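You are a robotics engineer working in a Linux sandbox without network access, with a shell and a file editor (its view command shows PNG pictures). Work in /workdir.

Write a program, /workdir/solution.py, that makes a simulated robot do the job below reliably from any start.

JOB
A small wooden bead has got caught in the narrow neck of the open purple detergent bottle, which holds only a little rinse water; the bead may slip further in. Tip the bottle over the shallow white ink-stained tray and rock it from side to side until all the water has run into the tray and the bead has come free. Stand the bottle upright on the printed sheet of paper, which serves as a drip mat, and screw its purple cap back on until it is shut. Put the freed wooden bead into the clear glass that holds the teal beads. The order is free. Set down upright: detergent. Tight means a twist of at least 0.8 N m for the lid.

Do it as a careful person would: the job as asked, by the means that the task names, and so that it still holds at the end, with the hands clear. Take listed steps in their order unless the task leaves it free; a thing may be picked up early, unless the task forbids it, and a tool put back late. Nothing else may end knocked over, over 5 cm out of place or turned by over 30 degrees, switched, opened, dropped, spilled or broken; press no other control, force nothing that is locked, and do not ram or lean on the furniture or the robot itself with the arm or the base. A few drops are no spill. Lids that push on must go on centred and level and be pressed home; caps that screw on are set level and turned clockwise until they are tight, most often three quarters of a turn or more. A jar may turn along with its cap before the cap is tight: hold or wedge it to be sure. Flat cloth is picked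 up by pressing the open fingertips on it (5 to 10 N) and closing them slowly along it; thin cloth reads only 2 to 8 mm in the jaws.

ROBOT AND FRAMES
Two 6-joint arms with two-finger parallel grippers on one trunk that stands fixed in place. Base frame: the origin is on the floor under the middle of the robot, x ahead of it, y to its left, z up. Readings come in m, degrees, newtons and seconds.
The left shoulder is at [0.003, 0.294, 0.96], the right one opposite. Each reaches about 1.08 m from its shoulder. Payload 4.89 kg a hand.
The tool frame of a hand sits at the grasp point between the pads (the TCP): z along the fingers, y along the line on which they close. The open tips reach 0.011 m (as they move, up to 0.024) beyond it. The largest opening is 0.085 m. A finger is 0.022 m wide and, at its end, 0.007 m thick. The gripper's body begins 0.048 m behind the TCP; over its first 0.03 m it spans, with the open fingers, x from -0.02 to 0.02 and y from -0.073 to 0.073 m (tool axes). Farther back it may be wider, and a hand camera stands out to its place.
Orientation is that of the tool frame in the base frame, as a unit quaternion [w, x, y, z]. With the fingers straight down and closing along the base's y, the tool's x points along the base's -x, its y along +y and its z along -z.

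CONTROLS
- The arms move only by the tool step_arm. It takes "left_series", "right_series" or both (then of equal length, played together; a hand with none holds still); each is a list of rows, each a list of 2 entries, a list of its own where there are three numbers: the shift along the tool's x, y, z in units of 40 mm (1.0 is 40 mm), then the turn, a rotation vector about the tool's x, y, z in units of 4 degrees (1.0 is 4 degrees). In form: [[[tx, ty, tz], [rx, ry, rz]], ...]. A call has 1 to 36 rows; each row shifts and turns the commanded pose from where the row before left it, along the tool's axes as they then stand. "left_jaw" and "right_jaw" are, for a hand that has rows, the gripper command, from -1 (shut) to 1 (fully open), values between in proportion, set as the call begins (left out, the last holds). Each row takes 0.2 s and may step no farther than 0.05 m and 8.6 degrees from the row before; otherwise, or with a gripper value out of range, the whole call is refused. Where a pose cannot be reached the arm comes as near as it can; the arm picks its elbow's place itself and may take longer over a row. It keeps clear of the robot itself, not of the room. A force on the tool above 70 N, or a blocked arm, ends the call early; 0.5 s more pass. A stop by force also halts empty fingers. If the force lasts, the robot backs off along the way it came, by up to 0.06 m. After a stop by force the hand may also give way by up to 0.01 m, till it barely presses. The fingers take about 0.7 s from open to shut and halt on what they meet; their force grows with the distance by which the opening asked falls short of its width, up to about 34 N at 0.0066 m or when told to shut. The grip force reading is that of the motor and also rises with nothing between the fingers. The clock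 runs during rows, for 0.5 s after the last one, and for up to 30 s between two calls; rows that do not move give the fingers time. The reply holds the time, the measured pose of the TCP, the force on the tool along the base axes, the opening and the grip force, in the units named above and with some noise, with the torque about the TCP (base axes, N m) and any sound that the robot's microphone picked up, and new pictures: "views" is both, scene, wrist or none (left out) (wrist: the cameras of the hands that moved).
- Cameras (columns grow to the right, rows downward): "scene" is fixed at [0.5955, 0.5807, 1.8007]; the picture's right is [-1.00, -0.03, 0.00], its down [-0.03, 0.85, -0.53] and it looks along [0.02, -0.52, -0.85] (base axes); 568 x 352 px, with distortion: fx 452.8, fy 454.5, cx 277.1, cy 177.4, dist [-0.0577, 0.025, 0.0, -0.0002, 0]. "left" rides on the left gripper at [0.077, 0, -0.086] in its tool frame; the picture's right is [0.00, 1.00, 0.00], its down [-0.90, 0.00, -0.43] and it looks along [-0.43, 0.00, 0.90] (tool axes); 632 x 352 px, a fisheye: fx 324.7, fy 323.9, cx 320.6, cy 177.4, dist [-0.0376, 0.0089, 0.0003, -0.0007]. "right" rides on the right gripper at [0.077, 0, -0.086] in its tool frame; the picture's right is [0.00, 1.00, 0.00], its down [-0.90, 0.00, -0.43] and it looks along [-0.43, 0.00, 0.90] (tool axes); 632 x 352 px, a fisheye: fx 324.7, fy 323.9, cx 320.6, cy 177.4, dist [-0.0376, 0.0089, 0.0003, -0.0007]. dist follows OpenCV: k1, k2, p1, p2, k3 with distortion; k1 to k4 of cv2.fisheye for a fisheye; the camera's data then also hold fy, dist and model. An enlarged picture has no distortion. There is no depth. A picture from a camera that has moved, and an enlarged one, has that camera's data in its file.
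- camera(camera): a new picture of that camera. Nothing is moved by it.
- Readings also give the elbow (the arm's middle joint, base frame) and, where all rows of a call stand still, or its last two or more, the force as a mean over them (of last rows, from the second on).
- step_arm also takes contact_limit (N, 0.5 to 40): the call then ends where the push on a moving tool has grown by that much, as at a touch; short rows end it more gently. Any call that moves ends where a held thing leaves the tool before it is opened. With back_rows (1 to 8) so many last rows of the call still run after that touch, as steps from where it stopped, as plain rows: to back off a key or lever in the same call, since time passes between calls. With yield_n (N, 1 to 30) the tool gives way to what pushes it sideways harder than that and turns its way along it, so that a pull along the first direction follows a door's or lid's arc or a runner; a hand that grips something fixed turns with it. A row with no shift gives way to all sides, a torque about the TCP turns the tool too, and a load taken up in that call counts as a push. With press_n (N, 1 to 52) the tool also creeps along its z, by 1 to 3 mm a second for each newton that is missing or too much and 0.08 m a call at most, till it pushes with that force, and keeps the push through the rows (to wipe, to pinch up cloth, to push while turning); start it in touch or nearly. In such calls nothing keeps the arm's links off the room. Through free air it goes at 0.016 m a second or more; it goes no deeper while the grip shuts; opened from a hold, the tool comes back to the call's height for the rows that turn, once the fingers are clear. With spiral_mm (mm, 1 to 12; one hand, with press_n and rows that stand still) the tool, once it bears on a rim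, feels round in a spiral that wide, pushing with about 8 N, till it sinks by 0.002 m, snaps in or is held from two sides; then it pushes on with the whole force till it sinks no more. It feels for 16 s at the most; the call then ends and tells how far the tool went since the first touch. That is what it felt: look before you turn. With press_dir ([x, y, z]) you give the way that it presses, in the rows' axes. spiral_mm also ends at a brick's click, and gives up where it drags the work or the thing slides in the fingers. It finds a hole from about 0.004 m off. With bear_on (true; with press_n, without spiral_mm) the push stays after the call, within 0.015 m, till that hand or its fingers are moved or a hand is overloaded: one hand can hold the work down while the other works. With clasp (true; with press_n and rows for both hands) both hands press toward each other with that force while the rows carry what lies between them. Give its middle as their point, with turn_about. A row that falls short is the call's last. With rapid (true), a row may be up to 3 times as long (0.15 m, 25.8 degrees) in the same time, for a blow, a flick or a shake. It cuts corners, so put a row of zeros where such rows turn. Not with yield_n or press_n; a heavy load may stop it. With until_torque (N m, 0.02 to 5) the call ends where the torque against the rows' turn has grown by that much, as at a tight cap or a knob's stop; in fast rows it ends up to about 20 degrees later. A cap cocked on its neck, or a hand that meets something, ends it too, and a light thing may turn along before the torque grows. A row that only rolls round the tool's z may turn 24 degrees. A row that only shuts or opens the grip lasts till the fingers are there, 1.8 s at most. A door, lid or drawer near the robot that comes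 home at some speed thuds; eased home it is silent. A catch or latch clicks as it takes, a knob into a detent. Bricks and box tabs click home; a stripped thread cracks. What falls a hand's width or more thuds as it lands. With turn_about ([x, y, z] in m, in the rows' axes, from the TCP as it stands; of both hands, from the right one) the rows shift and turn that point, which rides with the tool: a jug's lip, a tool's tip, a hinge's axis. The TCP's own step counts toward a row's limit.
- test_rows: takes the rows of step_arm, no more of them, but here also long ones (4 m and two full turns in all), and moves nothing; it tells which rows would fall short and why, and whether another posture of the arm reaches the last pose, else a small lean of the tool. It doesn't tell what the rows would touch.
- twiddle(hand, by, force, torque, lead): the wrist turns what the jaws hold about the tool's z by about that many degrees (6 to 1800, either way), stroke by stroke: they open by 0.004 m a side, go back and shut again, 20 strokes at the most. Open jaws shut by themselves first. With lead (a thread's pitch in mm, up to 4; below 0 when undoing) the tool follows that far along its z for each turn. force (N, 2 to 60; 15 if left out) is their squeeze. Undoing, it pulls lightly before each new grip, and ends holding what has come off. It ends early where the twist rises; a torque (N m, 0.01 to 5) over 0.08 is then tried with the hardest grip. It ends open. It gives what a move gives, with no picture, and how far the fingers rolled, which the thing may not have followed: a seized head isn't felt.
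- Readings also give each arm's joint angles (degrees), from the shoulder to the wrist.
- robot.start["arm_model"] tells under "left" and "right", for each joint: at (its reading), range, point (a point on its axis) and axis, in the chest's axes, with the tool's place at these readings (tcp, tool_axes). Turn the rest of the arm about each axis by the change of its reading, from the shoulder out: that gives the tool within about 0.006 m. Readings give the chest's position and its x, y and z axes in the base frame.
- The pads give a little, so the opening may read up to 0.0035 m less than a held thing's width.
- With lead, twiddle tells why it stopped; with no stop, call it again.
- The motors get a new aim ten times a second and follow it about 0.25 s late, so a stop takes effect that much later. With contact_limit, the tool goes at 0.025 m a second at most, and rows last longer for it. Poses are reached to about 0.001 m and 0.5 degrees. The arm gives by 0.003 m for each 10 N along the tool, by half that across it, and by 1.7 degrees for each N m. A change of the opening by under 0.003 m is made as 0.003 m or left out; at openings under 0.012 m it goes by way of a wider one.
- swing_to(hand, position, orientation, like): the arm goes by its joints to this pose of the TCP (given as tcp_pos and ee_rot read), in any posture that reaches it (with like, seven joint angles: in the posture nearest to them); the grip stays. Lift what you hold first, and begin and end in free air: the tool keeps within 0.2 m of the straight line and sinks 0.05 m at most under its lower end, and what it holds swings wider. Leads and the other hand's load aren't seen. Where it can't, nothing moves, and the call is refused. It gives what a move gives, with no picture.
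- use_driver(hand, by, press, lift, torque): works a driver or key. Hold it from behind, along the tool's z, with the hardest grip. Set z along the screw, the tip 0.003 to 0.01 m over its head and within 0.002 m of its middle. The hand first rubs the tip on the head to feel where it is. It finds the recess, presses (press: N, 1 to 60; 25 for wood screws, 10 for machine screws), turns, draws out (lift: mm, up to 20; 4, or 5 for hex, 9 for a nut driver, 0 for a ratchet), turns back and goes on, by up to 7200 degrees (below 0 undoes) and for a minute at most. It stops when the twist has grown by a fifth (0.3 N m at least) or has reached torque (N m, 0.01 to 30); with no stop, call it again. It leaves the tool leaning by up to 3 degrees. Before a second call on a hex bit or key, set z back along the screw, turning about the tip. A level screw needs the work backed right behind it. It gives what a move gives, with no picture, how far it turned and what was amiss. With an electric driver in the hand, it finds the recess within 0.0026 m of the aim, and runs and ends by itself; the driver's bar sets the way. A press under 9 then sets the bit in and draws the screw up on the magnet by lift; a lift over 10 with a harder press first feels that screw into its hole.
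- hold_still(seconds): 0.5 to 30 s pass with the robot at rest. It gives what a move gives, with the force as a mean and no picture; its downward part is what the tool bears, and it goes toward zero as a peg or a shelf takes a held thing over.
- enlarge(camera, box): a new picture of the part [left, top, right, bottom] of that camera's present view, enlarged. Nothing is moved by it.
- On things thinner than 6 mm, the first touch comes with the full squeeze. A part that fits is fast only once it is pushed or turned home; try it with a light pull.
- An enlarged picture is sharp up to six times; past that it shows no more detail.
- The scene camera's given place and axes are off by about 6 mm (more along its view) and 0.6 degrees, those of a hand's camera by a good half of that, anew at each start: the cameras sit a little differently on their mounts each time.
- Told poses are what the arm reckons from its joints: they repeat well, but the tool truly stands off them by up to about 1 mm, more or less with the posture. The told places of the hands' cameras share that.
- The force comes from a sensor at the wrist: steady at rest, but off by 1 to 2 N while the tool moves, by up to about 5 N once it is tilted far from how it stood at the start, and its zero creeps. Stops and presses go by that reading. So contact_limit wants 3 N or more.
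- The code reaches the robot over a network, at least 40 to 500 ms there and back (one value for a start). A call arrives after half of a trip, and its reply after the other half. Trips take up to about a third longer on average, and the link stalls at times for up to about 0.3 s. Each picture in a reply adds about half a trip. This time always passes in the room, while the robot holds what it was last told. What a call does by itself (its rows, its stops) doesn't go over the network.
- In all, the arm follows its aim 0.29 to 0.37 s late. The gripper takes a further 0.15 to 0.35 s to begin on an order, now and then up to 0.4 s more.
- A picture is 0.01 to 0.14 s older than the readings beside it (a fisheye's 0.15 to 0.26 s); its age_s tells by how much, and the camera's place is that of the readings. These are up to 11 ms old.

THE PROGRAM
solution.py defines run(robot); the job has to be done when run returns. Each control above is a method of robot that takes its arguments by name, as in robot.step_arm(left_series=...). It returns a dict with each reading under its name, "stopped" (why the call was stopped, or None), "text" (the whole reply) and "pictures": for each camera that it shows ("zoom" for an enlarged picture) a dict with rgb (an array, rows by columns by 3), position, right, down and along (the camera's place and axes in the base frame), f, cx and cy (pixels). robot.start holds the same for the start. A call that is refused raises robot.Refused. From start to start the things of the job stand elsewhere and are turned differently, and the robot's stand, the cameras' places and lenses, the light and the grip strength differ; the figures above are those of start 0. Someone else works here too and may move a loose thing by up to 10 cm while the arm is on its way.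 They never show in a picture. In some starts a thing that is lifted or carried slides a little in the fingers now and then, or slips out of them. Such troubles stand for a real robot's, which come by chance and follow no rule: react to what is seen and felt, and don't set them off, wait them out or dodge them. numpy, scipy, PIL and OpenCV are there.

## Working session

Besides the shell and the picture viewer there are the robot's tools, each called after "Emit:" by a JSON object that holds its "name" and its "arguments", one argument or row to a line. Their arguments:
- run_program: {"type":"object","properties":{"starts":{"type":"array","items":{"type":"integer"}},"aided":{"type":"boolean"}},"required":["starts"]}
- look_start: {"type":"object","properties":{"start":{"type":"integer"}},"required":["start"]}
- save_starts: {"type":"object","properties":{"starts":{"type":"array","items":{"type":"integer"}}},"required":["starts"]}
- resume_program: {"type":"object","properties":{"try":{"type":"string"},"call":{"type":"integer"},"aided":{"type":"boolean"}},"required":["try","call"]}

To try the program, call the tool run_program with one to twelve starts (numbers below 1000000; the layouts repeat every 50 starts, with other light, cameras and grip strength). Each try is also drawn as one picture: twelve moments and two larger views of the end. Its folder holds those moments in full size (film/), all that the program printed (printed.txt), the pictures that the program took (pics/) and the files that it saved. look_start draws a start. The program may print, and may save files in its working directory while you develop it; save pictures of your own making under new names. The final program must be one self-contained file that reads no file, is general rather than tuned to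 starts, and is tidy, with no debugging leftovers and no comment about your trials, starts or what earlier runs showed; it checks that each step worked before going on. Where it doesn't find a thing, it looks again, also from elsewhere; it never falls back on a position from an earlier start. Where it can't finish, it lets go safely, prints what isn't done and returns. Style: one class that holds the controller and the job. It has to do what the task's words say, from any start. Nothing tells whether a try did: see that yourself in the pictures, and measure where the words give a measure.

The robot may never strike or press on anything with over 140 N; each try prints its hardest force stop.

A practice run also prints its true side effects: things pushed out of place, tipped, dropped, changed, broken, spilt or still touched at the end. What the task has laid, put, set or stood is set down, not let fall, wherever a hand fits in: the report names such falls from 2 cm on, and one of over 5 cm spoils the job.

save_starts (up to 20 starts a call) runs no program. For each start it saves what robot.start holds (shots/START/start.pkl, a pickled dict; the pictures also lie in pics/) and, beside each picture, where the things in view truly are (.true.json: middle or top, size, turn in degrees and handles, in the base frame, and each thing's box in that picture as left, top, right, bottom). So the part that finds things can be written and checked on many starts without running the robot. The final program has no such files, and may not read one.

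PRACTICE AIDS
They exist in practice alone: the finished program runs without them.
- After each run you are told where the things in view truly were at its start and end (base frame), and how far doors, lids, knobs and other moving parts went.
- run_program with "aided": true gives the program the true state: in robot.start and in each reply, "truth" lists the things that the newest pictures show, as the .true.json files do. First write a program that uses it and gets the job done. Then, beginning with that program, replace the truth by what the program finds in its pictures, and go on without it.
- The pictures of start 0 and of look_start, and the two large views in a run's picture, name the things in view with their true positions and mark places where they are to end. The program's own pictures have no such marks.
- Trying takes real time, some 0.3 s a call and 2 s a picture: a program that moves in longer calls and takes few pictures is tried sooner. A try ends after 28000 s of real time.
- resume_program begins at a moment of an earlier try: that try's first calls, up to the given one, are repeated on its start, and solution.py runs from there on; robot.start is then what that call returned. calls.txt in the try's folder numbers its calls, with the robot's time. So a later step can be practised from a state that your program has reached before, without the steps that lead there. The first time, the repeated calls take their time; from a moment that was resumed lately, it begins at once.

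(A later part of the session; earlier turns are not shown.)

```bash
cd /workdir; cat src/a_geometry.py src/b_vision.py
```

```text
"""Empty the detergent bottle into the tray, cap it, stand it on the paper, and put the bead into the glass.

The right hand holds the bottle by its handle. The left hand turns the bottle by its neck where the handle
faces away, screws the cap on and moves the bead. Poses are 4 x 4 matrices; lengths are m, angles degrees.
"""
import cv2
import numpy as np
from scipy import ndimage, optimize
from scipy.spatial.transform import Rotation

# ---------------------------------------------------------------- sizes of the things

DESK_Z = 0.74
RIM_Z, RIM_R, SPOUT_Z = 0.25, 0.025, 0.283      # the bottle's rim, and the height at which its neck ends
HANDLE_X, HANDLE_Z, HANDLE_WIDTH = 0.064, 0.157, 0.024
NECK_WIDTH = 0.052
CAP_R, CAP_H, CAP_GRIP_Z = 0.029, 0.04, 0.032
TRAY_HALF, TRAY_CORNER, TRAY_H, TRAY_FLOOR = (0.07, 0.05), 0.02, 0.016, 0.004
GLASS_R, GLASS_H = 0.04, 0.092
PAPER_HALF = (0.14, 0.108)
BEAD_R = 0.009
OPEN = 0.085

# Blocks with rounded upright edges in each thing's own frame: x0, x1, y0, y1, z0, z1, corner radius.
# The desk's frame lies at its front left corner, x along the front edge; the bottle's x points to its handle.
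BLOCKS = {
    'desk': [(0, 1.6, 0, 0.8, -0.1, 0, 0)],
    'furniture': [(0.395, 1.25, 0.397, 0.8, 0, 0.14, 0),        # monitor riser
                  (0.58, 1.25, 0.435, 0.8, 0, 0.16, 0),         # monitor foot
                  (0.305, 1.4, 0.513, 0.8, 0, 1.0, 0),          # monitor
                  (0.08, 0.295, 0.455, 0.8, 0, 0.1, 0),         # box
                  (1.08, 1.6, 0.2, 0.8, 0, 0.8, 0),             # lamp
                  (0.7, 1.6, -1.3, -0.5, -0.7, 0.25, 0)],       # chair
    'robot': [(-0.16, 0.16, -0.58, 0.58, 0, 0.8, 0), (-0.14, -0.05, -0.04, 0.04, 0.8, 2.0, 0)],
    'bottle': [(-0.083, 0.083, -0.046, 0.046, 0, 0.115, 0.03), (-0.083, 0.03, -0.046, 0.046, 0, 0.225, 0.03),
               (0, 0.08, -0.013, 0.013, 0, 0.22, 0.01), (-0.03, 0.03, -0.03, 0.03, 0, 0.292, 0.03)],
    'cap': [(-CAP_R, CAP_R, -CAP_R, CAP_R, 0, CAP_H, CAP_R)],
    'tray': [(-TRAY_HALF[0], TRAY_HALF[0], -TRAY_HALF[1], TRAY_HALF[1], 0, TRAY_H, TRAY_CORNER)],
    'glass': [(-GLASS_R, GLASS_R, -GLASS_R, GLASS_R, 0, GLASS_H, GLASS_R)],
}

# ---------------------------------------------------------------- poses


def shifted(x=0.0, y=0.0, z=0.0):
    offset = np.stack(np.broadcast_arrays(x, y, z), -1)
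    pose = np.tile(np.eye(4), offset.shape[:-1] + (1, 1))
    pose[..., :3, 3] = offset
    return pose


def turned(axis, degrees):
    angle = np.radians(degrees)
    i, j = {'x': (1, 2), 'y': (2, 0), 'z': (0, 1)}[axis]
    pose = np.tile(np.eye(4), np.shape(angle) + (1, 1))
    pose[..., i, i] = pose[..., j, j] = np.cos(angle)
    pose[..., j, i], pose[..., i, j] = np.sin(angle), -np.sin(angle)
    return pose


def standing(x, y, yaw=0.0, lift=0.0):
    """Pose of a thing that stands on the desk, or hangs upright above it."""
    return shifted(x, y, DESK_Z + lift) @ turned('z', yaw)


def pointing(heading, pitch):
    """Tool orientation: the fingers point along heading, pitched down, with the camera above or beyond them."""
    return turned('z', heading) @ turned('y', np.add(pitch, 90)) @ turned('z', 180)


def apply(pose, points):
    return np.asarray(points, float) @ np.swapaxes(pose[..., :3, :3], -1, -2) + pose[..., None, :3, 3]


def place(pose):
    return pose[..., :3, 3]


def yaw_of(pose):
    return np.degrees(np.arctan2(pose[..., 1, 0], pose[..., 0, 0]))


def wrapped(degrees):
    return (degrees + 180) % 360 - 180


def unit(vector):
    return vector / np.linalg.norm(vector, axis=-1, keepdims=True)


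def grid(*axes):
    """All combinations of the given values, as one flat array for each axis."""
    return [values.ravel() for values in np.meshgrid(*axes, indexing='ij')]


def between(first, last, share):
    """Poses on the straight way from first to last."""
    share = np.asarray(share)[..., None]
    turn = Rotation.from_matrix(first[:3, :3].T @ last[:3, :3]).as_rotvec()
    poses = shifted(*(place(first) + share * (place(last) - place(first))).T)
    poses[..., :3, :3] = first[:3, :3] @ Rotation.from_rotvec(share * turn).as_matrix()
    return poses


def steps_of(path):
    """Shift (m) and rotation vector (degrees) from each pose to the next, in the axes of the former."""
    steps = np.linalg.inv(path[:-1]) @ path[1:]
    return place(steps), Rotation.from_matrix(steps[:, :3, :3]).as_rotvec(degrees=True)


def oval(x0, x1, half_y, z, power=2.0, count=24):
    """Points on a level superellipse."""
    angle = np.linspace(0, 2 * np.pi, count, endpoint=False)
    x, y = (np.sign(wave) * np.abs(wave) ** (2 / power) for wave in (np.cos(angle), np.sin(angle)))
    return np.stack([(x0 + x1) / 2 + x * (x1 - x0) / 2, y * half_y, np.full(count, z)], 1)


def circle(radius, z, count=24):
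    return oval(-radius, radius, radius, z, count=count)


def beside(blocks, points):
    """Signed level distance from each point to each block."""
    x0, x1, y0, y1, _, _, corner = np.transpose(blocks)
    x = np.abs(points[..., 0, None] - (x0 + x1) / 2) - (x1 - x0) / 2 + corner
    y = np.abs(points[..., 1, None] - (y0 + y1) / 2) - (y1 - y0) / 2 + corner
    return np.hypot(np.maximum(x, 0), np.maximum(y, 0)) + np.minimum(np.maximum(x, y), 0) - corner


def distance_to(blocks, points):
    """Signed distance from each point to the nearest of some blocks."""
    z0, z1 = np.transpose(blocks)[4:6]
    side, z = beside(blocks, points), np.abs(points[..., 2, None] - (z0 + z1) / 2) - (z1 - z0) / 2
    return (np.hypot(np.maximum(side, 0), np.maximum(z, 0)) + np.minimum(np.maximum(side, z), 0)).min(-1)


def lift_over(blocks, centres, radii):
    """How far each ball has to rise to lie on top of the blocks below it."""
    square = radii[:, None] ** 2 - np.maximum(beside(blocks, centres), 0) ** 2
    lift = np.transpose(blocks)[5] + np.sqrt(np.maximum(square, 0)) - centres[..., 2, None]
    return np.where(square > 0, lift, -np.inf).max(-1)


# Points on the skin of the things that are carried.
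SKINS = {
    'bottle': np.concatenate(
        [oval(-0.083, 0.083, 0.046, z, 3.5, 16) for z in (0, 0.05, 0.1)]
        + [oval(-0.083, 0.03, 0.046, z, 3.5, 12) for z in (0.145, 0.19)]
        + [circle(0.035, 0.224, 8), circle(0.028, 0.255, 8), circle(0.028, SPOUT_Z, 12), [(0.078, 0, 0.21)]]),
    'cap': circle(CAP_R, 0, 8),
    'bead': np.zeros((1, 3)),
}

# ---------------------------------------------------------------- the arms (the left mirrors the right)

OTHER = {'left': 'right', 'right': 'left'}
MIRROR = {'left': np.diag([1.0, -1, 1, 1]), 'right': np.eye(4)}
SHOULDER = np.array([0.06, -0.42, 0.96])
UPPER_ARM, FOREARM, WRIST_SIDE, WRIST_OUT, TOOL_LENGTH = 0.425, 0.392, 0.134, 0.1, 0.242
JOINT_LOW = np.array([-165, -90, 12, -62, -155, -173])
JOINT_HIGH = np.array([165, 107, 160, 269, 155, 173])
WRIST_SIGN = {'left': 1, 'right': -1}       # the right wrist works folded up, which keeps it off the desk
CAMERA = np.array([[0, -0.9026, -0.4305, 0.077], [1, 0, 0, 0], [0, -0.4305, 0.9026, -0.086], [0, 0, 0, 1]])

# Balls (x, y, z, radius) that cover the links, in the frames of the upper arm, forearm, wrist and tool.
LINK_BALLS = [np.array(balls) for balls in (
    [(0, 0, 0, 0.08)] + [(0, 0.138, z, 0.072) for z in np.linspace(0, UPPER_ARM, 6)],
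    [(0, 0.03, 0, 0.07)] + [(0, 0.007, z, 0.052) for z in np.linspace(0.07, FOREARM, 6)],
    [(0, -0.15, 0, 0.052), (0, -0.07, 0, 0.047), (-0.018, 0, 0, 0.052), (0.04, 0, 0, 0.047)],
    [(0, 0, -0.26, 0.052), (0, 0, -0.21, 0.048), (0, 0, -0.165, 0.046), (0, 0, -0.12, 0.044),
     (0.075, -0.016, -0.095, 0.028), (0.075, 0.016, -0.095, 0.028), (-0.04, 0, -0.09, 0.028)])]
LONG_LINKS, BEFORE_HAND, BEFORE_FINGERS = 14, 20, 25        # counts of balls from the shoulder on


def link_frames(hand, joints):
    """Frames of the upper arm, forearm, wrist and tool."""
    q = np.moveaxis(joints, -1, 0)
    upper = shifted(*SHOULDER) @ turned('z', q[0]) @ turned('y', q[1])
    fore = upper @ shifted(z=UPPER_ARM) @ turned('y', q[2])
    wrist = fore @ shifted(0, WRIST_SIDE, FOREARM) @ turned('y', -q[3])
    tool = wrist @ shifted(WRIST_OUT) @ turned('x', -q[4] - 90) @ turned('z', q[5] + 180) @ shifted(z=TOOL_LENGTH)
    return [MIRROR[hand] @ frame for frame in (upper, fore, wrist, tool @ MIRROR[hand])]


def joints_for(hand, pose):
    """Joint angles that put the tool at pose; NaN where it is out of reach."""
    pose = MIRROR[hand] @ pose @ MIRROR[hand]
    tool_x, tool_z = pose[..., :3, 0], pose[..., :3, 2]
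    wrist = place(pose) - TOOL_LENGTH * tool_z - SHOULDER
    with np.errstate(invalid='ignore', divide='ignore'):
        q1 = np.arctan2(wrist[..., 1], wrist[..., 0]) - np.arcsin(WRIST_SIDE / np.hypot(wrist[..., 0], wrist[..., 1]))
        ahead = np.stack([np.cos(q1), np.sin(q1), 0 * q1], -1)
        aside = np.cross([0, 0, 1], ahead)
        q5 = WRIST_SIGN[hand] * np.arccos(np.clip((tool_z * aside).sum(-1), -1, 1))
        out = np.cross(tool_z, aside) / np.sin(q5)[..., None]
        joint = wrist - WRIST_OUT * out
        reach, height = (joint * ahead).sum(-1), joint[..., 2]
        q3 = np.arccos((reach ** 2 + height ** 2 - UPPER_ARM ** 2 - FOREARM ** 2) / (2 * UPPER_ARM * FOREARM))
        q2 = np.arctan2(reach, height) - np.arctan2(FOREARM * np.sin(q3), UPPER_ARM + FOREARM * np.cos(q3))
        q4 = (q2 + q3 - np.arctan2(-out[..., 2], (out * ahead).sum(-1)) + 1.3) % (2 * np.pi) - 1.3
        q6 = np.arctan2(-(np.cross(out, tool_x) * tool_z).sum(-1), -(out * tool_x).sum(-1))
    return np.degrees(np.stack([q1, q2, q3, q4, q5, q6], -1))


def allowed(joints):
    return ((joints > JOINT_LOW) & (joints < JOINT_HIGH)).all(-1) & (np.abs(joints[..., 4]) > 18)


def finger_balls(opening):
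    side = [(0, opening / 2 + 0.003, 0.006, 0.013), (0, opening / 2 + 0.012, -0.022, 0.018),
            (0, 0.042 + 0.12 * opening, -0.055, 0.024)]
    return np.concatenate([side, np.multiply(side, (1, -1, 1, 1)), [(0, 0, -0.08, 0.038)]])


def arm_balls(hand, joints, opening):
    """Centres and radii of the balls that cover an arm, from the shoulder to the fingers."""
    frames = link_frames(hand, joints)
    groups = list(zip(frames, LINK_BALLS)) + [(frames[3], finger_balls(opening))]
    return (np.concatenate([apply(frame, balls[:, :3]) for frame, balls in groups], -2),
            np.concatenate([balls[:, 3] for _, balls in groups]))


def gaps(centres, radii, other_centres, other_radii):
    """For each ball, the gap to the nearest of the other balls."""
    square = ((centres ** 2).sum(-1)[..., None] + (other_centres ** 2).sum(-1)[..., None, :]
              - 2 * centres @ np.swapaxes(other_centres, -1, -2))
    return (np.sqrt(np.maximum(square, 0)) - other_radii).min(-1) - radii


# ---------------------------------------------------------------- pictures


def lens(picture, angle):
    """How far from the middle of a fisheye picture a ray shows, in focal lengths."""
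    return angle * np.polyval([*picture['dist'][::-1], 1], angle ** 2)


def rays_through(picture, rows, columns):
    x, y = (columns - picture['cx']) / picture['f'], (rows - picture['cy']) / picture['fy']
    aside, angles = np.hypot(x, y) + 1e-9, np.linspace(0, 1.6, 400)
    angle = np.interp(aside, lens(picture, angles), angles)
    return np.stack([x * np.sin(angle) / aside, y * np.sin(angle) / aside, np.cos(angle)], -1) @ picture['axes']


def tone_at(picture, tone, points):
    """One of a picture's tones where the points show in it; NaN outside the picture."""
    x, y, z = np.moveaxis((points - picture['position']) @ picture['axes'].T, -1, 0)
    aside = np.hypot(x, y) + 1e-9
    scale = lens(picture, np.minimum(np.arctan2(aside, z), 1.6)) / aside
    pixels = [picture['cy'] + picture['fy'] * y * scale, picture['cx'] + picture['f'] * x * scale]
    return ndimage.map_coordinates(picture[tone], pixels, order=1, cval=np.nan)


def prepared(picture):
    """Adds to a picture its tones (logarithms of colour ratios) and the rays along the outline of what is purple."""
    picture = dict(picture, axes=np.array([picture[key] for key in ('right', 'down', 'along')]))
    smooth = cv2.GaussianBlur(picture['rgb'].astype(np.float32), (0, 0), 0.8)
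    red, green, blue = np.moveaxis(np.log(smooth + 6), -1, 0)
    light, warm, pink = np.log(smooth.mean(-1) + 6), red - blue, (red + blue) / 2 - green
    purple = ndimage.binary_opening((pink > 0.25) & (blue - green > 0.4) & (blue > 3.4))
    other = ((light > 4.3) & (pink < 0.12)) | ((warm > 0.4) & (red > 3.8))
    unclear = ndimage.binary_dilation(purple | (light < 3.9), iterations=2)
    outline = np.nonzero(ndimage.binary_dilation(purple) & ~ndimage.binary_erosion(purple, border_value=1))
    tan = np.maximum(warm, np.percentile(warm[light >= np.percentile(light, 70)], 30) + 0.12)
    return dict(picture, light=light, red=red, teal=green - red, tan=tan, purple=purple.astype(np.float32) - other,
                warm=np.where(unclear, np.nan, warm), pink=np.where(unclear, np.nan, pink),
                rays=rays_through(picture, *outline), sharp=ndimage.binary_dilation(other, iterations=3)[outline])


# ---------------------------------------------------------------- things told by the contrast along their edges

LEVERS = {'desk': 0.6, 'paper': 0.12, 'tray': 0.06}      # a turn of 1 radian moves their edges about so far


def rim_of(half, corner, z, count):
    """Points round a rounded rectangle, and the outward direction at each."""
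    toward = oval(-half[0], half[0], half[1], 0, 2.0, count)
    toward /= np.abs(toward[:, :2] / half).max(1, keepdims=True)
    core = np.clip(toward, [corner - half[0], corner - half[1], 0], [half[0] - corner, half[1] - corner, 0])
    outward = unit(toward - core)
    return core + corner * outward + (0, 0, z), outward


def contrasts(name, gap):
    """Pairs of points on a thing: (tone, full contrast, points that have more of it, points that have less)."""
    if name == 'fingers':
        corners = np.array([(-0.011, 0, -0.024), (-0.011, 0, 0.0105), (0.011, 0, 0.0105), (0.011, 0.0065, 0.0105),
                            (0.011, 0.0065, 0.003)]) + (0, OPEN / 2, 0)
        edge = np.concatenate([np.linspace(a, b, 8)[1:-1] for a, b in zip(corners, corners[1:])])
        outward = gap / 3 * np.repeat([(-0.7, -0.7, 0), (0, -0.8, 0.6), (0.5, 0, 0.8), (0.4, 0.9, 0)], 6, 0)
        return [('red', 0.8, (edge + outward) * side, (edge - outward) * side) for side in ((1, 1, 1), (1, -1, 1))]
    if name == 'desk':
        edge = np.array([(x, 0, 0) for x in np.linspace(0.05, 0.9, 24)] + [(0, y, 0) for y in np.linspace(0.05, 0.5, 24)])
        inward = np.repeat([(0, gap, 0), (gap, 0, 0)], 24, 0)
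        return [('light', 0.5, edge + inward, edge - inward)]
    if name == 'tray':
        edge, outward = rim_of(TRAY_HALF, TRAY_CORNER, TRAY_H, 28)
        pairs = [('warm', 0.06, edge - (0.001 + gap) * outward, edge + gap * outward)]
        rim = edge - 0.002 * outward
        return pairs + [('light', 0.1, rim, rim + side * outward) for side in (-0.004, 0.004) if gap < 0.005]
    if name == 'paper':
        edge, outward = rim_of(PAPER_HALF, 0.005, 0, 48)
        return [('pink', 0.02, edge - (gap + 0.003) * outward, edge + (gap + 0.003) * outward)]
    if name == 'glass':
        rim = circle(GLASS_R - 0.001, GLASS_H)
        return [('teal', 0.2, circle(0.019, 0.014), circle(0.036 + gap, 0.014)),
                *[('light', 0.2, circle(GLASS_R - 0.001 + side, GLASS_H), rim) for side in (-0.005, 0.005)]]
    return [('tan', 0.15, circle(max(BEAD_R - 0.002 - gap, 0.002), 0, 12), circle(BEAD_R + 0.002 + gap, 0, 12))]


def contrast_scores(name, pictures, poses, gap):
    """For each picture and pose, from -1 to 1, how well the thing's contrasts show."""
    return np.mean([[np.nan_to_num(np.tanh((tone_at(picture, tone, apply(poses, more))
                                            - tone_at(picture, tone, apply(poses, less))) / full)).mean(-1)
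                     for picture in pictures] for tone, full, more, less in contrasts(name, gap)], 0)


def match(name, pictures, poses, step):
    """The pose at which a thing's contrasts show best, and its score; the search starts from poses a step apart."""
    thirds = np.array([-1, 0, 1]) / 3
    x, y, z, yaw = grid(thirds, thirds, thirds if name == 'fingers' else [0],
                        np.degrees(thirds / LEVERS[name]) if name in LEVERS else [0])
    while True:
        scores = contrast_scores(name, pictures, poses, max(step, 0.0015)).sum(0)
        poses = poses[np.argsort(-scores)[:int(step * 20000)]]
        if step < 0.001:
            return poses[0], contrast_scores(name, pictures, poses[0], 0.003).max()
        poses = (poses[:, None] @ shifted(x * step, y * step, z * step) @ turned('z', yaw * step)).reshape(-1, 4, 4)
        step /= 3


# ---------------------------------------------------------------- purple things, told by their outline

# Level sections of the bottle (z, x0, x1, half width, power of the superellipse), and its handle's middle line.
BOTTLE_SECTIONS = np.array([(0, -0.08, 0.081, 0.045, 2.8), (0.191, -0.08, 0.081, 0.045, 3),
                            (0.207, -0.063, 0.05, 0.039, 2.7), (0.212, -0.053, 0.033, 0.036, 2.7),
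                            (0.226, -0.0335, 0.0335, 0.0345, 2.5), (0.237, -0.026, 0.026, 0.0265, 2)])
HANDLE_LINE = np.array([(0.0675, 0, 0.105), (0.0665, 0, 0.192), (0.0585, 0, 0.2035), (0.03, 0, 0.213)])
HEIGHTS = {'bottle': RIM_Z, 'cap': CAP_H}
INSIDES = {'bottle': np.concatenate([oval(-0.075, 0.015, 0.038, z, count=6) for z in (0.11, 0.15, 0.19)] + [
    [(x, 0, z) for x in (-0.075, 0.075) for z in (0.004, 0.05, 0.1)], HANDLE_LINE, circle(0.025, 0.225, 4)]),
    'cap': np.concatenate([circle(CAP_R - 0.006, z, 8) for z in (0.006, CAP_H - 0.006)])}


def depth(name, points):
    """About how far points lie outside the visible skin of the bottle or the cap; negative inside."""
    x, y, z = np.moveaxis(points, -1, 0)
    ends = np.maximum(-z, z - HEIGHTS[name])
    if name == 'cap':
        return np.maximum(np.hypot(x, y) - CAP_R + 0.002, ends)
    x0, x1, half, power = (np.interp(z, BOTTLE_SECTIONS[:, 0], column) for column in BOTTLE_SECTIONS.T[1:])
    off = x - (x0 + x1) / 2
    side = np.hypot(off, y) * (1 - (np.abs(2 * off / (x1 - x0)) ** power + np.abs(y / half) ** power + 1e-12) ** (-1 / power))
    notch = np.minimum(x - 0.0225, np.minimum(z - 0.1115, 0.21 - z))
    result = np.maximum(np.maximum(side, ends), notch)
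    for start, way in zip(HANDLE_LINE, np.diff(HANDLE_LINE, axis=0)):
        share = np.clip((points - start) @ way / (way @ way), 0, 1)
        result = np.minimum(result, np.linalg.norm(points - start - share[..., None] * way, axis=-1) - 0.011)
    return result


def passing(name, pose, eyes, rays):
    """In a thing's frame: where each ray comes nearest to it or goes deepest, and where it first meets it."""
    eyes, rays = apply(np.linalg.inv(pose), eyes), rays @ pose[:3, :3]
    each = np.arange(len(rays))
    middle = eyes + rays * (((0, 0, HEIGHTS[name] / 2) - eyes) * rays).sum(1, keepdims=True)
    points = middle[:, None] + rays[:, None] * np.linspace(-1, 1, 41)[:, None] * (HEIGHTS[name] / 2 + 0.025)
    depths = depth(name, points)
    first = points[each, (depths <= np.maximum(depths.min(1, keepdims=True), 0)).argmax(1)]
    points = points[each, depths.argmin(1), None] + rays[:, None] * np.linspace(-0.005, 0.005, 11)[:, None]
    return points[each, depth(name, points).argmin(1)], first


def outline_near(name, pose, pictures, others, reach, count=400):
    """Eyes, rays and sharpness of the purple outline within reach of a thing, without that of the other things."""
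    parts = []
    for picture in pictures:
        rays, sharp = picture['rays'], picture['sharp']
        eyes = np.broadcast_to(picture['position'], rays.shape)
        ahead = rays @ (place(pose @ shifted(z=HEIGHTS[name] / 2)) - picture['position']) > 0
        keep = ahead & (depth(name, passing(name, pose, eyes, rays)[0]) < reach)
        for other, other_pose in others.items():
            keep &= depth(other, passing(other, other_pose, eyes, rays)[0]) > 0.005
        chosen = np.flatnonzero(keep)[::keep.sum() // count | 1]
        parts.append((eyes[chosen], rays[chosen], sharp[chosen]))
    return [np.concatenate(part) for part in zip(*parts)]


def fit_outline(name, pose, pivot, freedom, outline, widths=(0.016, 0.008, 0.004, 0.002)):
    """Moves a thing from pose till it fits an outline; tells its new pose and the share of the rays that agree.

    freedom is how far it may shift along and turn about the axes of pivot, a pose in its own frame. A ray that
    borders on something dark, on the label or on the mouth only has to hit the thing; the others graze it.
    """
    eyes, rays, sharp = outline
    freedom, moved = np.concatenate([freedom[:3], np.radians(freedom[3:])]) + 1e-6, np.zeros(6)
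    for width in np.repeat(widths, 3):
        points, first = passing(name, pose, eyes, rays)
        mouth = (np.hypot(*first.T[:2]) < 0.0235) & (first[:, 2] > 0.24)
        label = (np.abs(first - (0, 0, 0.046)) < (0.072, 1, 0.042)).all(1) & (name == 'bottle')
        miss = depth(name, points)
        counts = (sharp & ~mouth & ~label) | (miss > 0)
        slope = depth(name, points[:, None] + 0.002 * np.eye(3)) - depth(name, points[:, None] - 0.002 * np.eye(3))
        along = rays @ pose[:3, :3]
        normal = unit(slope - along * (slope * along).sum(1, keepdims=True) + 1e-9) @ pivot[:3, :3]
        change = np.concatenate([normal, np.cross(apply(np.linalg.inv(pivot), points), normal)], 1)
        weighted = change.T * counts / (1 + (miss / width) ** 2) ** 2 / (4 * width) ** 2
        step = np.linalg.solve(weighted @ change + np.diag(freedom ** -2), weighted @ miss - moved / freedom ** 2)
        move = shifted(*step[:3])
        move[:3, :3] = Rotation.from_rotvec(step[3:]).as_matrix()
        pose, moved = pose @ pivot @ move @ np.linalg.inv(pivot), moved + step
    return pose, (np.abs(miss[counts]) < 0.003).sum() / max(counts.sum(), 30)


def purple_scores(name, pictures, poses):
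    """For each picture and pose, from -1 to 1, how purple the place of the thing is."""
    return np.array([np.nan_to_num(tone_at(picture, 'purple', apply(poses, INSIDES[name]))).mean(-1)
                     for picture in pictures])
```

```bash
cd /workdir; cat src/c_control.py src/d_aided.py
```

```text
# ---------------------------------------------------------------- the controller and the job

STILL = [[0, 0, 0], [0, 0, 0]]
STANDOFF = 0.09
CARRY_LIFT = 0.02
BEAD_OPENING, FINGER_REACH = 0.034, 0.0228
HANDLE_GRIP = shifted(HANDLE_X, 0, HANDLE_Z) @ pointing(180, 5)     # the tool in the bottle's frame
SURVEY = {'left': shifted(0.46, 0.14, 1.21) @ pointing(45, 50),
          'right': shifted(0.55, -0.35, 1.17) @ pointing(28, 28)}
PARK = {'left': shifted(0.42, 0.36, 1.15) @ pointing(180, 90), 'right': SURVEY['right']}
FAR = shifted(z=10)
BEAD_ROLL, POUR_ROLL, ROCK_SWING = 112, 167, 8
ROLLS = np.linspace(0, POUR_ROLL, 31)


class Job:
    def __init__(self, robot):
        self.robot = robot
        self.now = robot.start
        self.at = {'robot': np.eye(4)}                  # where the things that stand were last seen
        self.held = {'left': None, 'right': None}       # name of the held thing, and the tool's pose in its frame
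        self.random = np.random.default_rng(0)

    # ------------------------------------------------------------ readings and moves

    def call(self, control, **arguments):
        reply = getattr(self.robot, control)(**arguments)
        if 'left_tcp_pos' in reply:
            self.now = reply
        return reply

    def tool(self, hand):
        pose = shifted(*self.now[hand + '_tcp_pos'])
        pose[:3, :3] = Rotation.from_quat(np.roll(self.now[hand + '_ee_rot'], -1)).as_matrix()
        return pose

    def joints(self, hand):
        return np.delete(self.now[hand + '_joint angles'], 2)

    def opening(self, hand):
        return self.now[hand + '_grip_width']

    def play(self, hand, rows, **options):
        """Runs rows; tells why they were stopped, or None."""
        return self.call('step_arm', **{hand + '_series': rows}, **options)['stopped']

    def set_jaws(self, hand, opening):
        self.play(hand, [STILL] * 5, **{hand + '_jaw': 2 * opening / OPEN - 1})

    def follow(self, hand, path, pace=1.0, **options):
        """Runs along a path of tool poses, easing in and out; tells why it was stopped, or None."""
        path = np.concatenate([[self.tool(hand)], path])
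        shifts, turns = steps_of(path)
        effort = np.maximum(np.linalg.norm(shifts, axis=1) / 0.04, np.linalg.norm(turns, axis=1) / 7.5) / pace
        done = np.concatenate([[0], np.cumsum(effort + 1e-9)])
        calls = int(np.ceil(1.5 * done[-1] / 34))
        time = np.linspace(0, 1, max(2, int(np.ceil(1.5 * done[-1] / calls))) + 1)[1:]
        for part in range(calls):
            index = np.interp((part + time ** 2 * (3 - 2 * time)) / calls * done[-1], done, np.arange(len(done)))
            whole = np.minimum(index.astype(int), len(path) - 2)
            aims = [between(path[i], path[i + 1], share) for i, share in zip(whole, index - whole)]
            shifts, turns = steps_of(np.array([self.tool(hand), *aims]))
            rows = [[(shift / 0.04).tolist(), (turn / 4).tolist()] for shift, turn in zip(shifts, turns)]
            stopped = self.play(hand, rows + [STILL], **options)
            if stopped:
                return stopped
            if np.linalg.norm(place(self.tool(hand)) - place(aims[-1])) > 0.012:
                return 'fell short'
        return None

    def move(self, hand, path, pace=1.0, **options):
        stopped = self.follow(hand, path, pace, **options)
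        if stopped:
            raise RuntimeError(f'the {hand} arm was stopped ({stopped})')

    def touch_down(self, hand, depth, force=4.0):
        """Lowers the hand slowly by depth at most; tells whether it met something."""
        rows = [[(self.tool(hand)[2, :3] * -0.002 / 0.04).tolist(), [0, 0, 0]]] * min(36, int(np.ceil(depth / 0.002)))
        return bool(self.play(hand, rows, contact_limit=force))

    # ------------------------------------------------------------ planning

    def room_around(self, hand, centres, radii, ignore=(), things=None, other=None):
        """Gap from each ball to the things, and to the other arm in the postures given (else as it stands)."""
        room = np.ones(centres.shape[:-1])
        for name, pose in {**self.at, **(things or {})}.items():
            if name in BLOCKS and name not in ignore:
                room = np.minimum(room, distance_to(BLOCKS[name], apply(np.linalg.inv(pose), centres)) - radii)
        other = self.joints(OTHER[hand])[None] if other is None else other
        if len(other):
            held = self.held[OTHER[hand]]
            far, far_radii = self.body(OTHER[hand], other, OPEN, held if held and held[0] not in ignore else None)
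            room = np.minimum(room, gaps(centres, radii, far.reshape(-1, 3), np.tile(far_radii, len(other))))
        return room

    @staticmethod
    def body(hand, joints, opening, held):
        centres, radii = arm_balls(hand, joints, opening)
        if held:
            skin = apply(link_frames(hand, joints)[3] @ np.linalg.inv(held[1]), SKINS[held[0]])
            centres, radii = np.concatenate([centres, skin], -2), np.concatenate([radii, np.zeros(skin.shape[-2])])
        return centres, radii

    def room(self, hand, poses, touch=(), opening=None, held=None, **world):
        """The clearance of an arm at each tool pose, -1 out of reach. The fingers may meet the things in touch."""
        joints = joints_for(hand, poses)
        able = allowed(joints)
        result = np.full(able.shape, -1.0)
        if able.any():
            held = self.held[hand] if held is None else held
            centres, radii = self.body(hand, joints[able], self.opening(hand) if opening is None else opening, held)
            own = (held[0],) if held else ()
            load = BEFORE_FINGERS + len(finger_balls(0))
            parts = [(slice(BEFORE_FINGERS), own), (slice(BEFORE_FINGERS, load), (*own, *touch)),
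                     (slice(load, None), (*own, *touch, 'desk'))]
            rooms = [self.room_around(hand, centres[:, part], radii[part], ignore, **world) for part, ignore in parts]
            rooms.append(0.015 + gaps(centres[:, BEFORE_HAND:], radii[BEFORE_HAND:],
                                      centres[:, :LONG_LINKS], radii[:LONG_LINKS]))
            result[able] = np.concatenate(rooms, 1).min(1)
        return result

    def room_along(self, hand, path, **terms):
        joints = joints_for(hand, path)
        if not allowed(joints).all() or np.abs(np.diff(joints, axis=0)).max() > 30:
            return np.full(len(path), -1.0)
        return self.room(hand, path, **terms)

    def route(self, hand, start, goal, poses_of, bend, margin=0.03, tries=150, **terms):
        """A clear path between two states: the straight one, else the shortest of some curved ones, else None."""
        ends = self.room(hand, poses_of(np.array([start, goal])), **terms) - 0.003
        t = np.linspace(0, 1, 48)[:, None]
        needed = np.minimum(margin, np.minimum(ends[0] + 0.2 * t ** 2, ends[1] + 0.2 * (1 - t) ** 2))[:, 0]
        found = []
        for count in range(tries if ends[0] > -0.03 and ends[1] > 0 else 0):
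            first, second = (bend() * min(1.0, count / 40) for _ in range(2))
            path = poses_of(start + t * (goal - start) + 3 * t * (1 - t) * ((1 - t) * first + t * second))
            if (self.room_along(hand, path, **terms) >= needed).all():
                found.append(path)
                if count == 0 or len(found) == 4:
                    break
        return min(found, key=lambda path: np.linalg.norm(steps_of(path)[0], axis=1).sum(), default=None)

    def free_route(self, hand, goal):
        return self.route(hand, joints_for(hand, self.tool(hand)), joints_for(hand, goal),
                          lambda joints: link_frames(hand, joints)[3],
                          lambda: self.random.normal((0, -25, 0, 0, 0, 0), (20, 20, 25, 25, 20, 30)), tries=300)

    def carry_route(self, hand, grip, start, goal, **terms):
        """A path that takes the upright bottle from one pose to another, as low as it can."""
        first = np.array([*place(start), yaw_of(start)])
        last = np.array([*place(goal), first[3] + wrapped(yaw_of(goal) - first[3])])
        return self.route(hand, first, last, lambda s: shifted(*s.T[:3]) @ turned('z', s.T[3]) @ grip,
                          lambda: self.random.uniform((-0.2, -0.2, 0, -40), (0.1, 0.2, 0.25, 40)),
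                          margin=0.02, tries=80, held=('bottle', grip), **terms)

    def go_to_any(self, hand, poses, cost=0.0):
        """Goes through free air to the cheapest of the poses that has a clear way; tells which."""
        travel = np.abs(joints_for(hand, poses) - self.joints(hand)) @ (1, 1, 1, 0.6, 0.6, 0.3)
        for index in np.argsort(cost + travel / 100)[:8]:
            path = self.free_route(hand, poses[index])
            if path is not None:
                self.move(hand, path, 0.6 if self.held[hand] else 1.0)
                return index
        raise RuntimeError(f'the {hand} arm has no clear way')

    def park(self, hand):
        self.go_to_any(hand, PARK[hand][None])

    def approach_room(self, hand, grips, name, opening=OPEN, standoff=STANDOFF, **world):
        """Clearance for coming straight at each grip."""
        stations = [grips @ shifted(z=-standoff * share) for share in (0, 0.5, 1)]
        room = np.min([self.room(hand, poses, (name, 'desk'), opening, (), **world) for poses in stations], 0)
        return np.where(np.abs(joints_for(hand, stations[0]) - joints_for(hand, stations[2])).max(-1) < 60, room, -1)

    def bottle_spots(self):
        """Poses in which the bottle stands free on the desk with its handle in the right hand's reach."""
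        along, depth, yaw = grid(np.arange(0.16, 1.0, 0.04), np.arange(0.08, 0.34, 0.04), np.arange(150, 290, 15))
        spots = standing(*place(self.at['desk'] @ shifted(along, depth)).T[:2], yaw)
        spots = spots[allowed(joints_for('right', spots @ HANDLE_GRIP))]
        skin = apply(spots, SKINS['bottle'])
        inside = apply(np.linalg.inv(self.at['desk']), skin)[..., 1].min(1)
        room = np.min([inside, self.room_around('right', skin, 0, ('bottle', 'desk'), other=()).min(1),
                       self.approach_room('right', spots @ HANDLE_GRIP, 'bottle', other=(), things={'bottle': FAR})], 0)
        return spots[room > 0.025], room[room > 0.025]

    # ------------------------------------------------------------ looking

    def view_from(self, hand, target, distance, name, pitch=75, other=None, then=None, away=False):
        """Puts a hand's camera where it sees target, clear of the other arm's postures; with away, somewhere new."""
        heading, steep, roll, far = grid(np.arange(0, 360, 30), (45, 60, 75, 88), (0, 90, 180, 270), (1.0, 1.25))
        eyes = shifted(*target) @ pointing(heading, steep) @ shifted(z=-distance * far) @ turned('z', roll)
        poses = eyes @ turned('x', -10) @ np.linalg.inv(CAMERA)
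        sight = target + (place(eyes) - target)[:, None] * np.linspace(0.15, 1, 9)[:, None]
        hidden = np.maximum(0.07 - self.room_around(hand, sight, 0, (name, 'desk'), other=other if then is None else then).min(1), 0)
        cost = 100 * hidden + np.abs(steep - pitch) / 15 + 4 * (far - 1)
        if away:
            cost += 10 * (np.linalg.norm(place(eyes) - place(self.tool(hand) @ CAMERA), axis=1) < 0.4 * distance)
        clear = np.minimum(self.room(hand, poses), self.room(hand, poses, other=other)) > 0.045
        if not clear.any():
            raise RuntimeError(f'no view of the {name}')
        self.go_to_any(hand, poses[clear], cost[clear])

    # ---- development only: truth instead of pictures
    NAMES = {'laundry detergent': 'bottle', 'mixing tray': 'tray', 'paper sheet': 'paper', 'wooden bead': 'bead',
             'bead jar': 'glass', 'lid': 'cap'}

    def call(self, control, **arguments):
        reply = getattr(self.robot, control)(**arguments)
        if 'left_tcp_pos' in reply:
            self.now = reply
        self.note(reply)
        self.count = getattr(self, 'count', 0) + 1
        extra = [l[:110] for l in reply.get('text', '').split('\n') if not l.startswith(('left_', 'right_', 'chest', 't:', 'taken', 'left joints', 'right joints', 'stops so far', 'the left tool went')) and 'of its own' not in l and 'grew by the' not in l and 'as much as was asked' not in l and l]
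        if extra:
            print('  TEXT', self.count, extra)
        if not hasattr(self, 'seen'):
            self.seen = {}
        for thing in reply.get('truth') or []:
            name = self.NAMES.get(thing['name'])
            if name in (None, 'bead') and not (name and self.held['left'] and self.held['left'][0] == 'bead'):
                continue
            hand = ([k for k, h in self.held.items() if h and h[0] == name] + [None])[0]
            p = place(np.linalg.inv(self.tool(hand)) @ shifted(*thing['centre'])) if hand else np.array(thing['centre'])
            old = self.seen.get(name)
            if not old or old[0] != hand or np.linalg.norm(p - old[1]) > 0.003:
                if old and old[0] == hand and not (name == 'cap' and 'cap' not in self.at and not hand) and abs(self.now['left_moment'][2]) < 0.3:
                    print('  MOVED', self.count, round(self.now['t']), name, hand, old[1].round(3), p.round(3), 'tilt', thing.get('tilt'))
                self.seen[name] = (hand, p)
        return reply

    def snap(self, camera, around=None, size=0.2):
        reply = self.call('camera', camera=camera)
        self.shots = getattr(self, 'shots', {})
        self.shots[camera] = reply.get('pictures', {}).get(camera)
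        return reply

    def note(self, reply):
        if not hasattr(self, 'true'):
            self.true = {}
        for thing in reply.get('truth') or []:
            if thing['name'] in self.NAMES:
                self.true[self.NAMES[thing['name']]] = thing

    def adopt(self, name):
        t = self.true[name]
        if any(h and h[0] == name for h in self.held.values()):
            hand = [k for k, h in self.held.items() if h and h[0] == name][0]
            if name == 'bottle' and t.get('tilt', 0) < 15:
                self.held[hand] = (name, np.linalg.inv(standing(*t['centre'][:2], t['yaw'], t['centre'][2] - 0.8815)) @ self.tool(hand))
        elif name == 'paper':
            c = np.array(t['own_corners']); e = max((c[1] - c[0], c[3] - c[0]), key=np.linalg.norm)
            self.at[name] = standing(*t['centre'][:2], np.degrees(np.arctan2(e[1], e[0])))
        elif name == 'bead':
            self.at[name] = shifted(*t['centre'])
        else:
            self.at[name] = standing(*t['centre'][:2], t.get('yaw', 0) if name in ('bottle', 'tray') else 0)

    def find(self, name, *cameras):
        for camera in cameras:
            self.snap(camera)
        self.adopt(name)
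        self.log = getattr(self, 'log', [])
        self.log.append({'name': name, 'cameras': cameras, 'count': self.count, 'true': dict(self.true), 'at': dict(self.at), 'held': dict(self.held), 'shots': dict(self.shots),
                         'now': {k: v for k, v in self.now.items() if k not in ('pictures', 'truth')}})
        import pickle
        pickle.dump(self.log, open('log.pkl', 'wb'))
        if name == 'tray':
            print('bead', self.true['bead']['centre'], 'in tray', place(np.linalg.inv(self.at['tray']) @ shifted(*self.true['bead']['centre'])).round(3))

    def find_all(self):
        self.note(self.robot.start)
        for camera in ('left', 'right'):
            self.snap(camera)
        for name in ('bottle', 'tray', 'glass', 'paper'):
            self.adopt(name)
        shift = place(self.at['paper']) - (1.011, -0.212, DESK_Z)
        self.at['desk'] = self.at['furniture'] = shifted(*shift) @ standing(0.382 * .7071, 0.418 * .7071, -45)
        self.true.setdefault('cap', {'centre': (shift + (0.686, -0.021, 0.76)).tolist()})
        self.find('cap')
```

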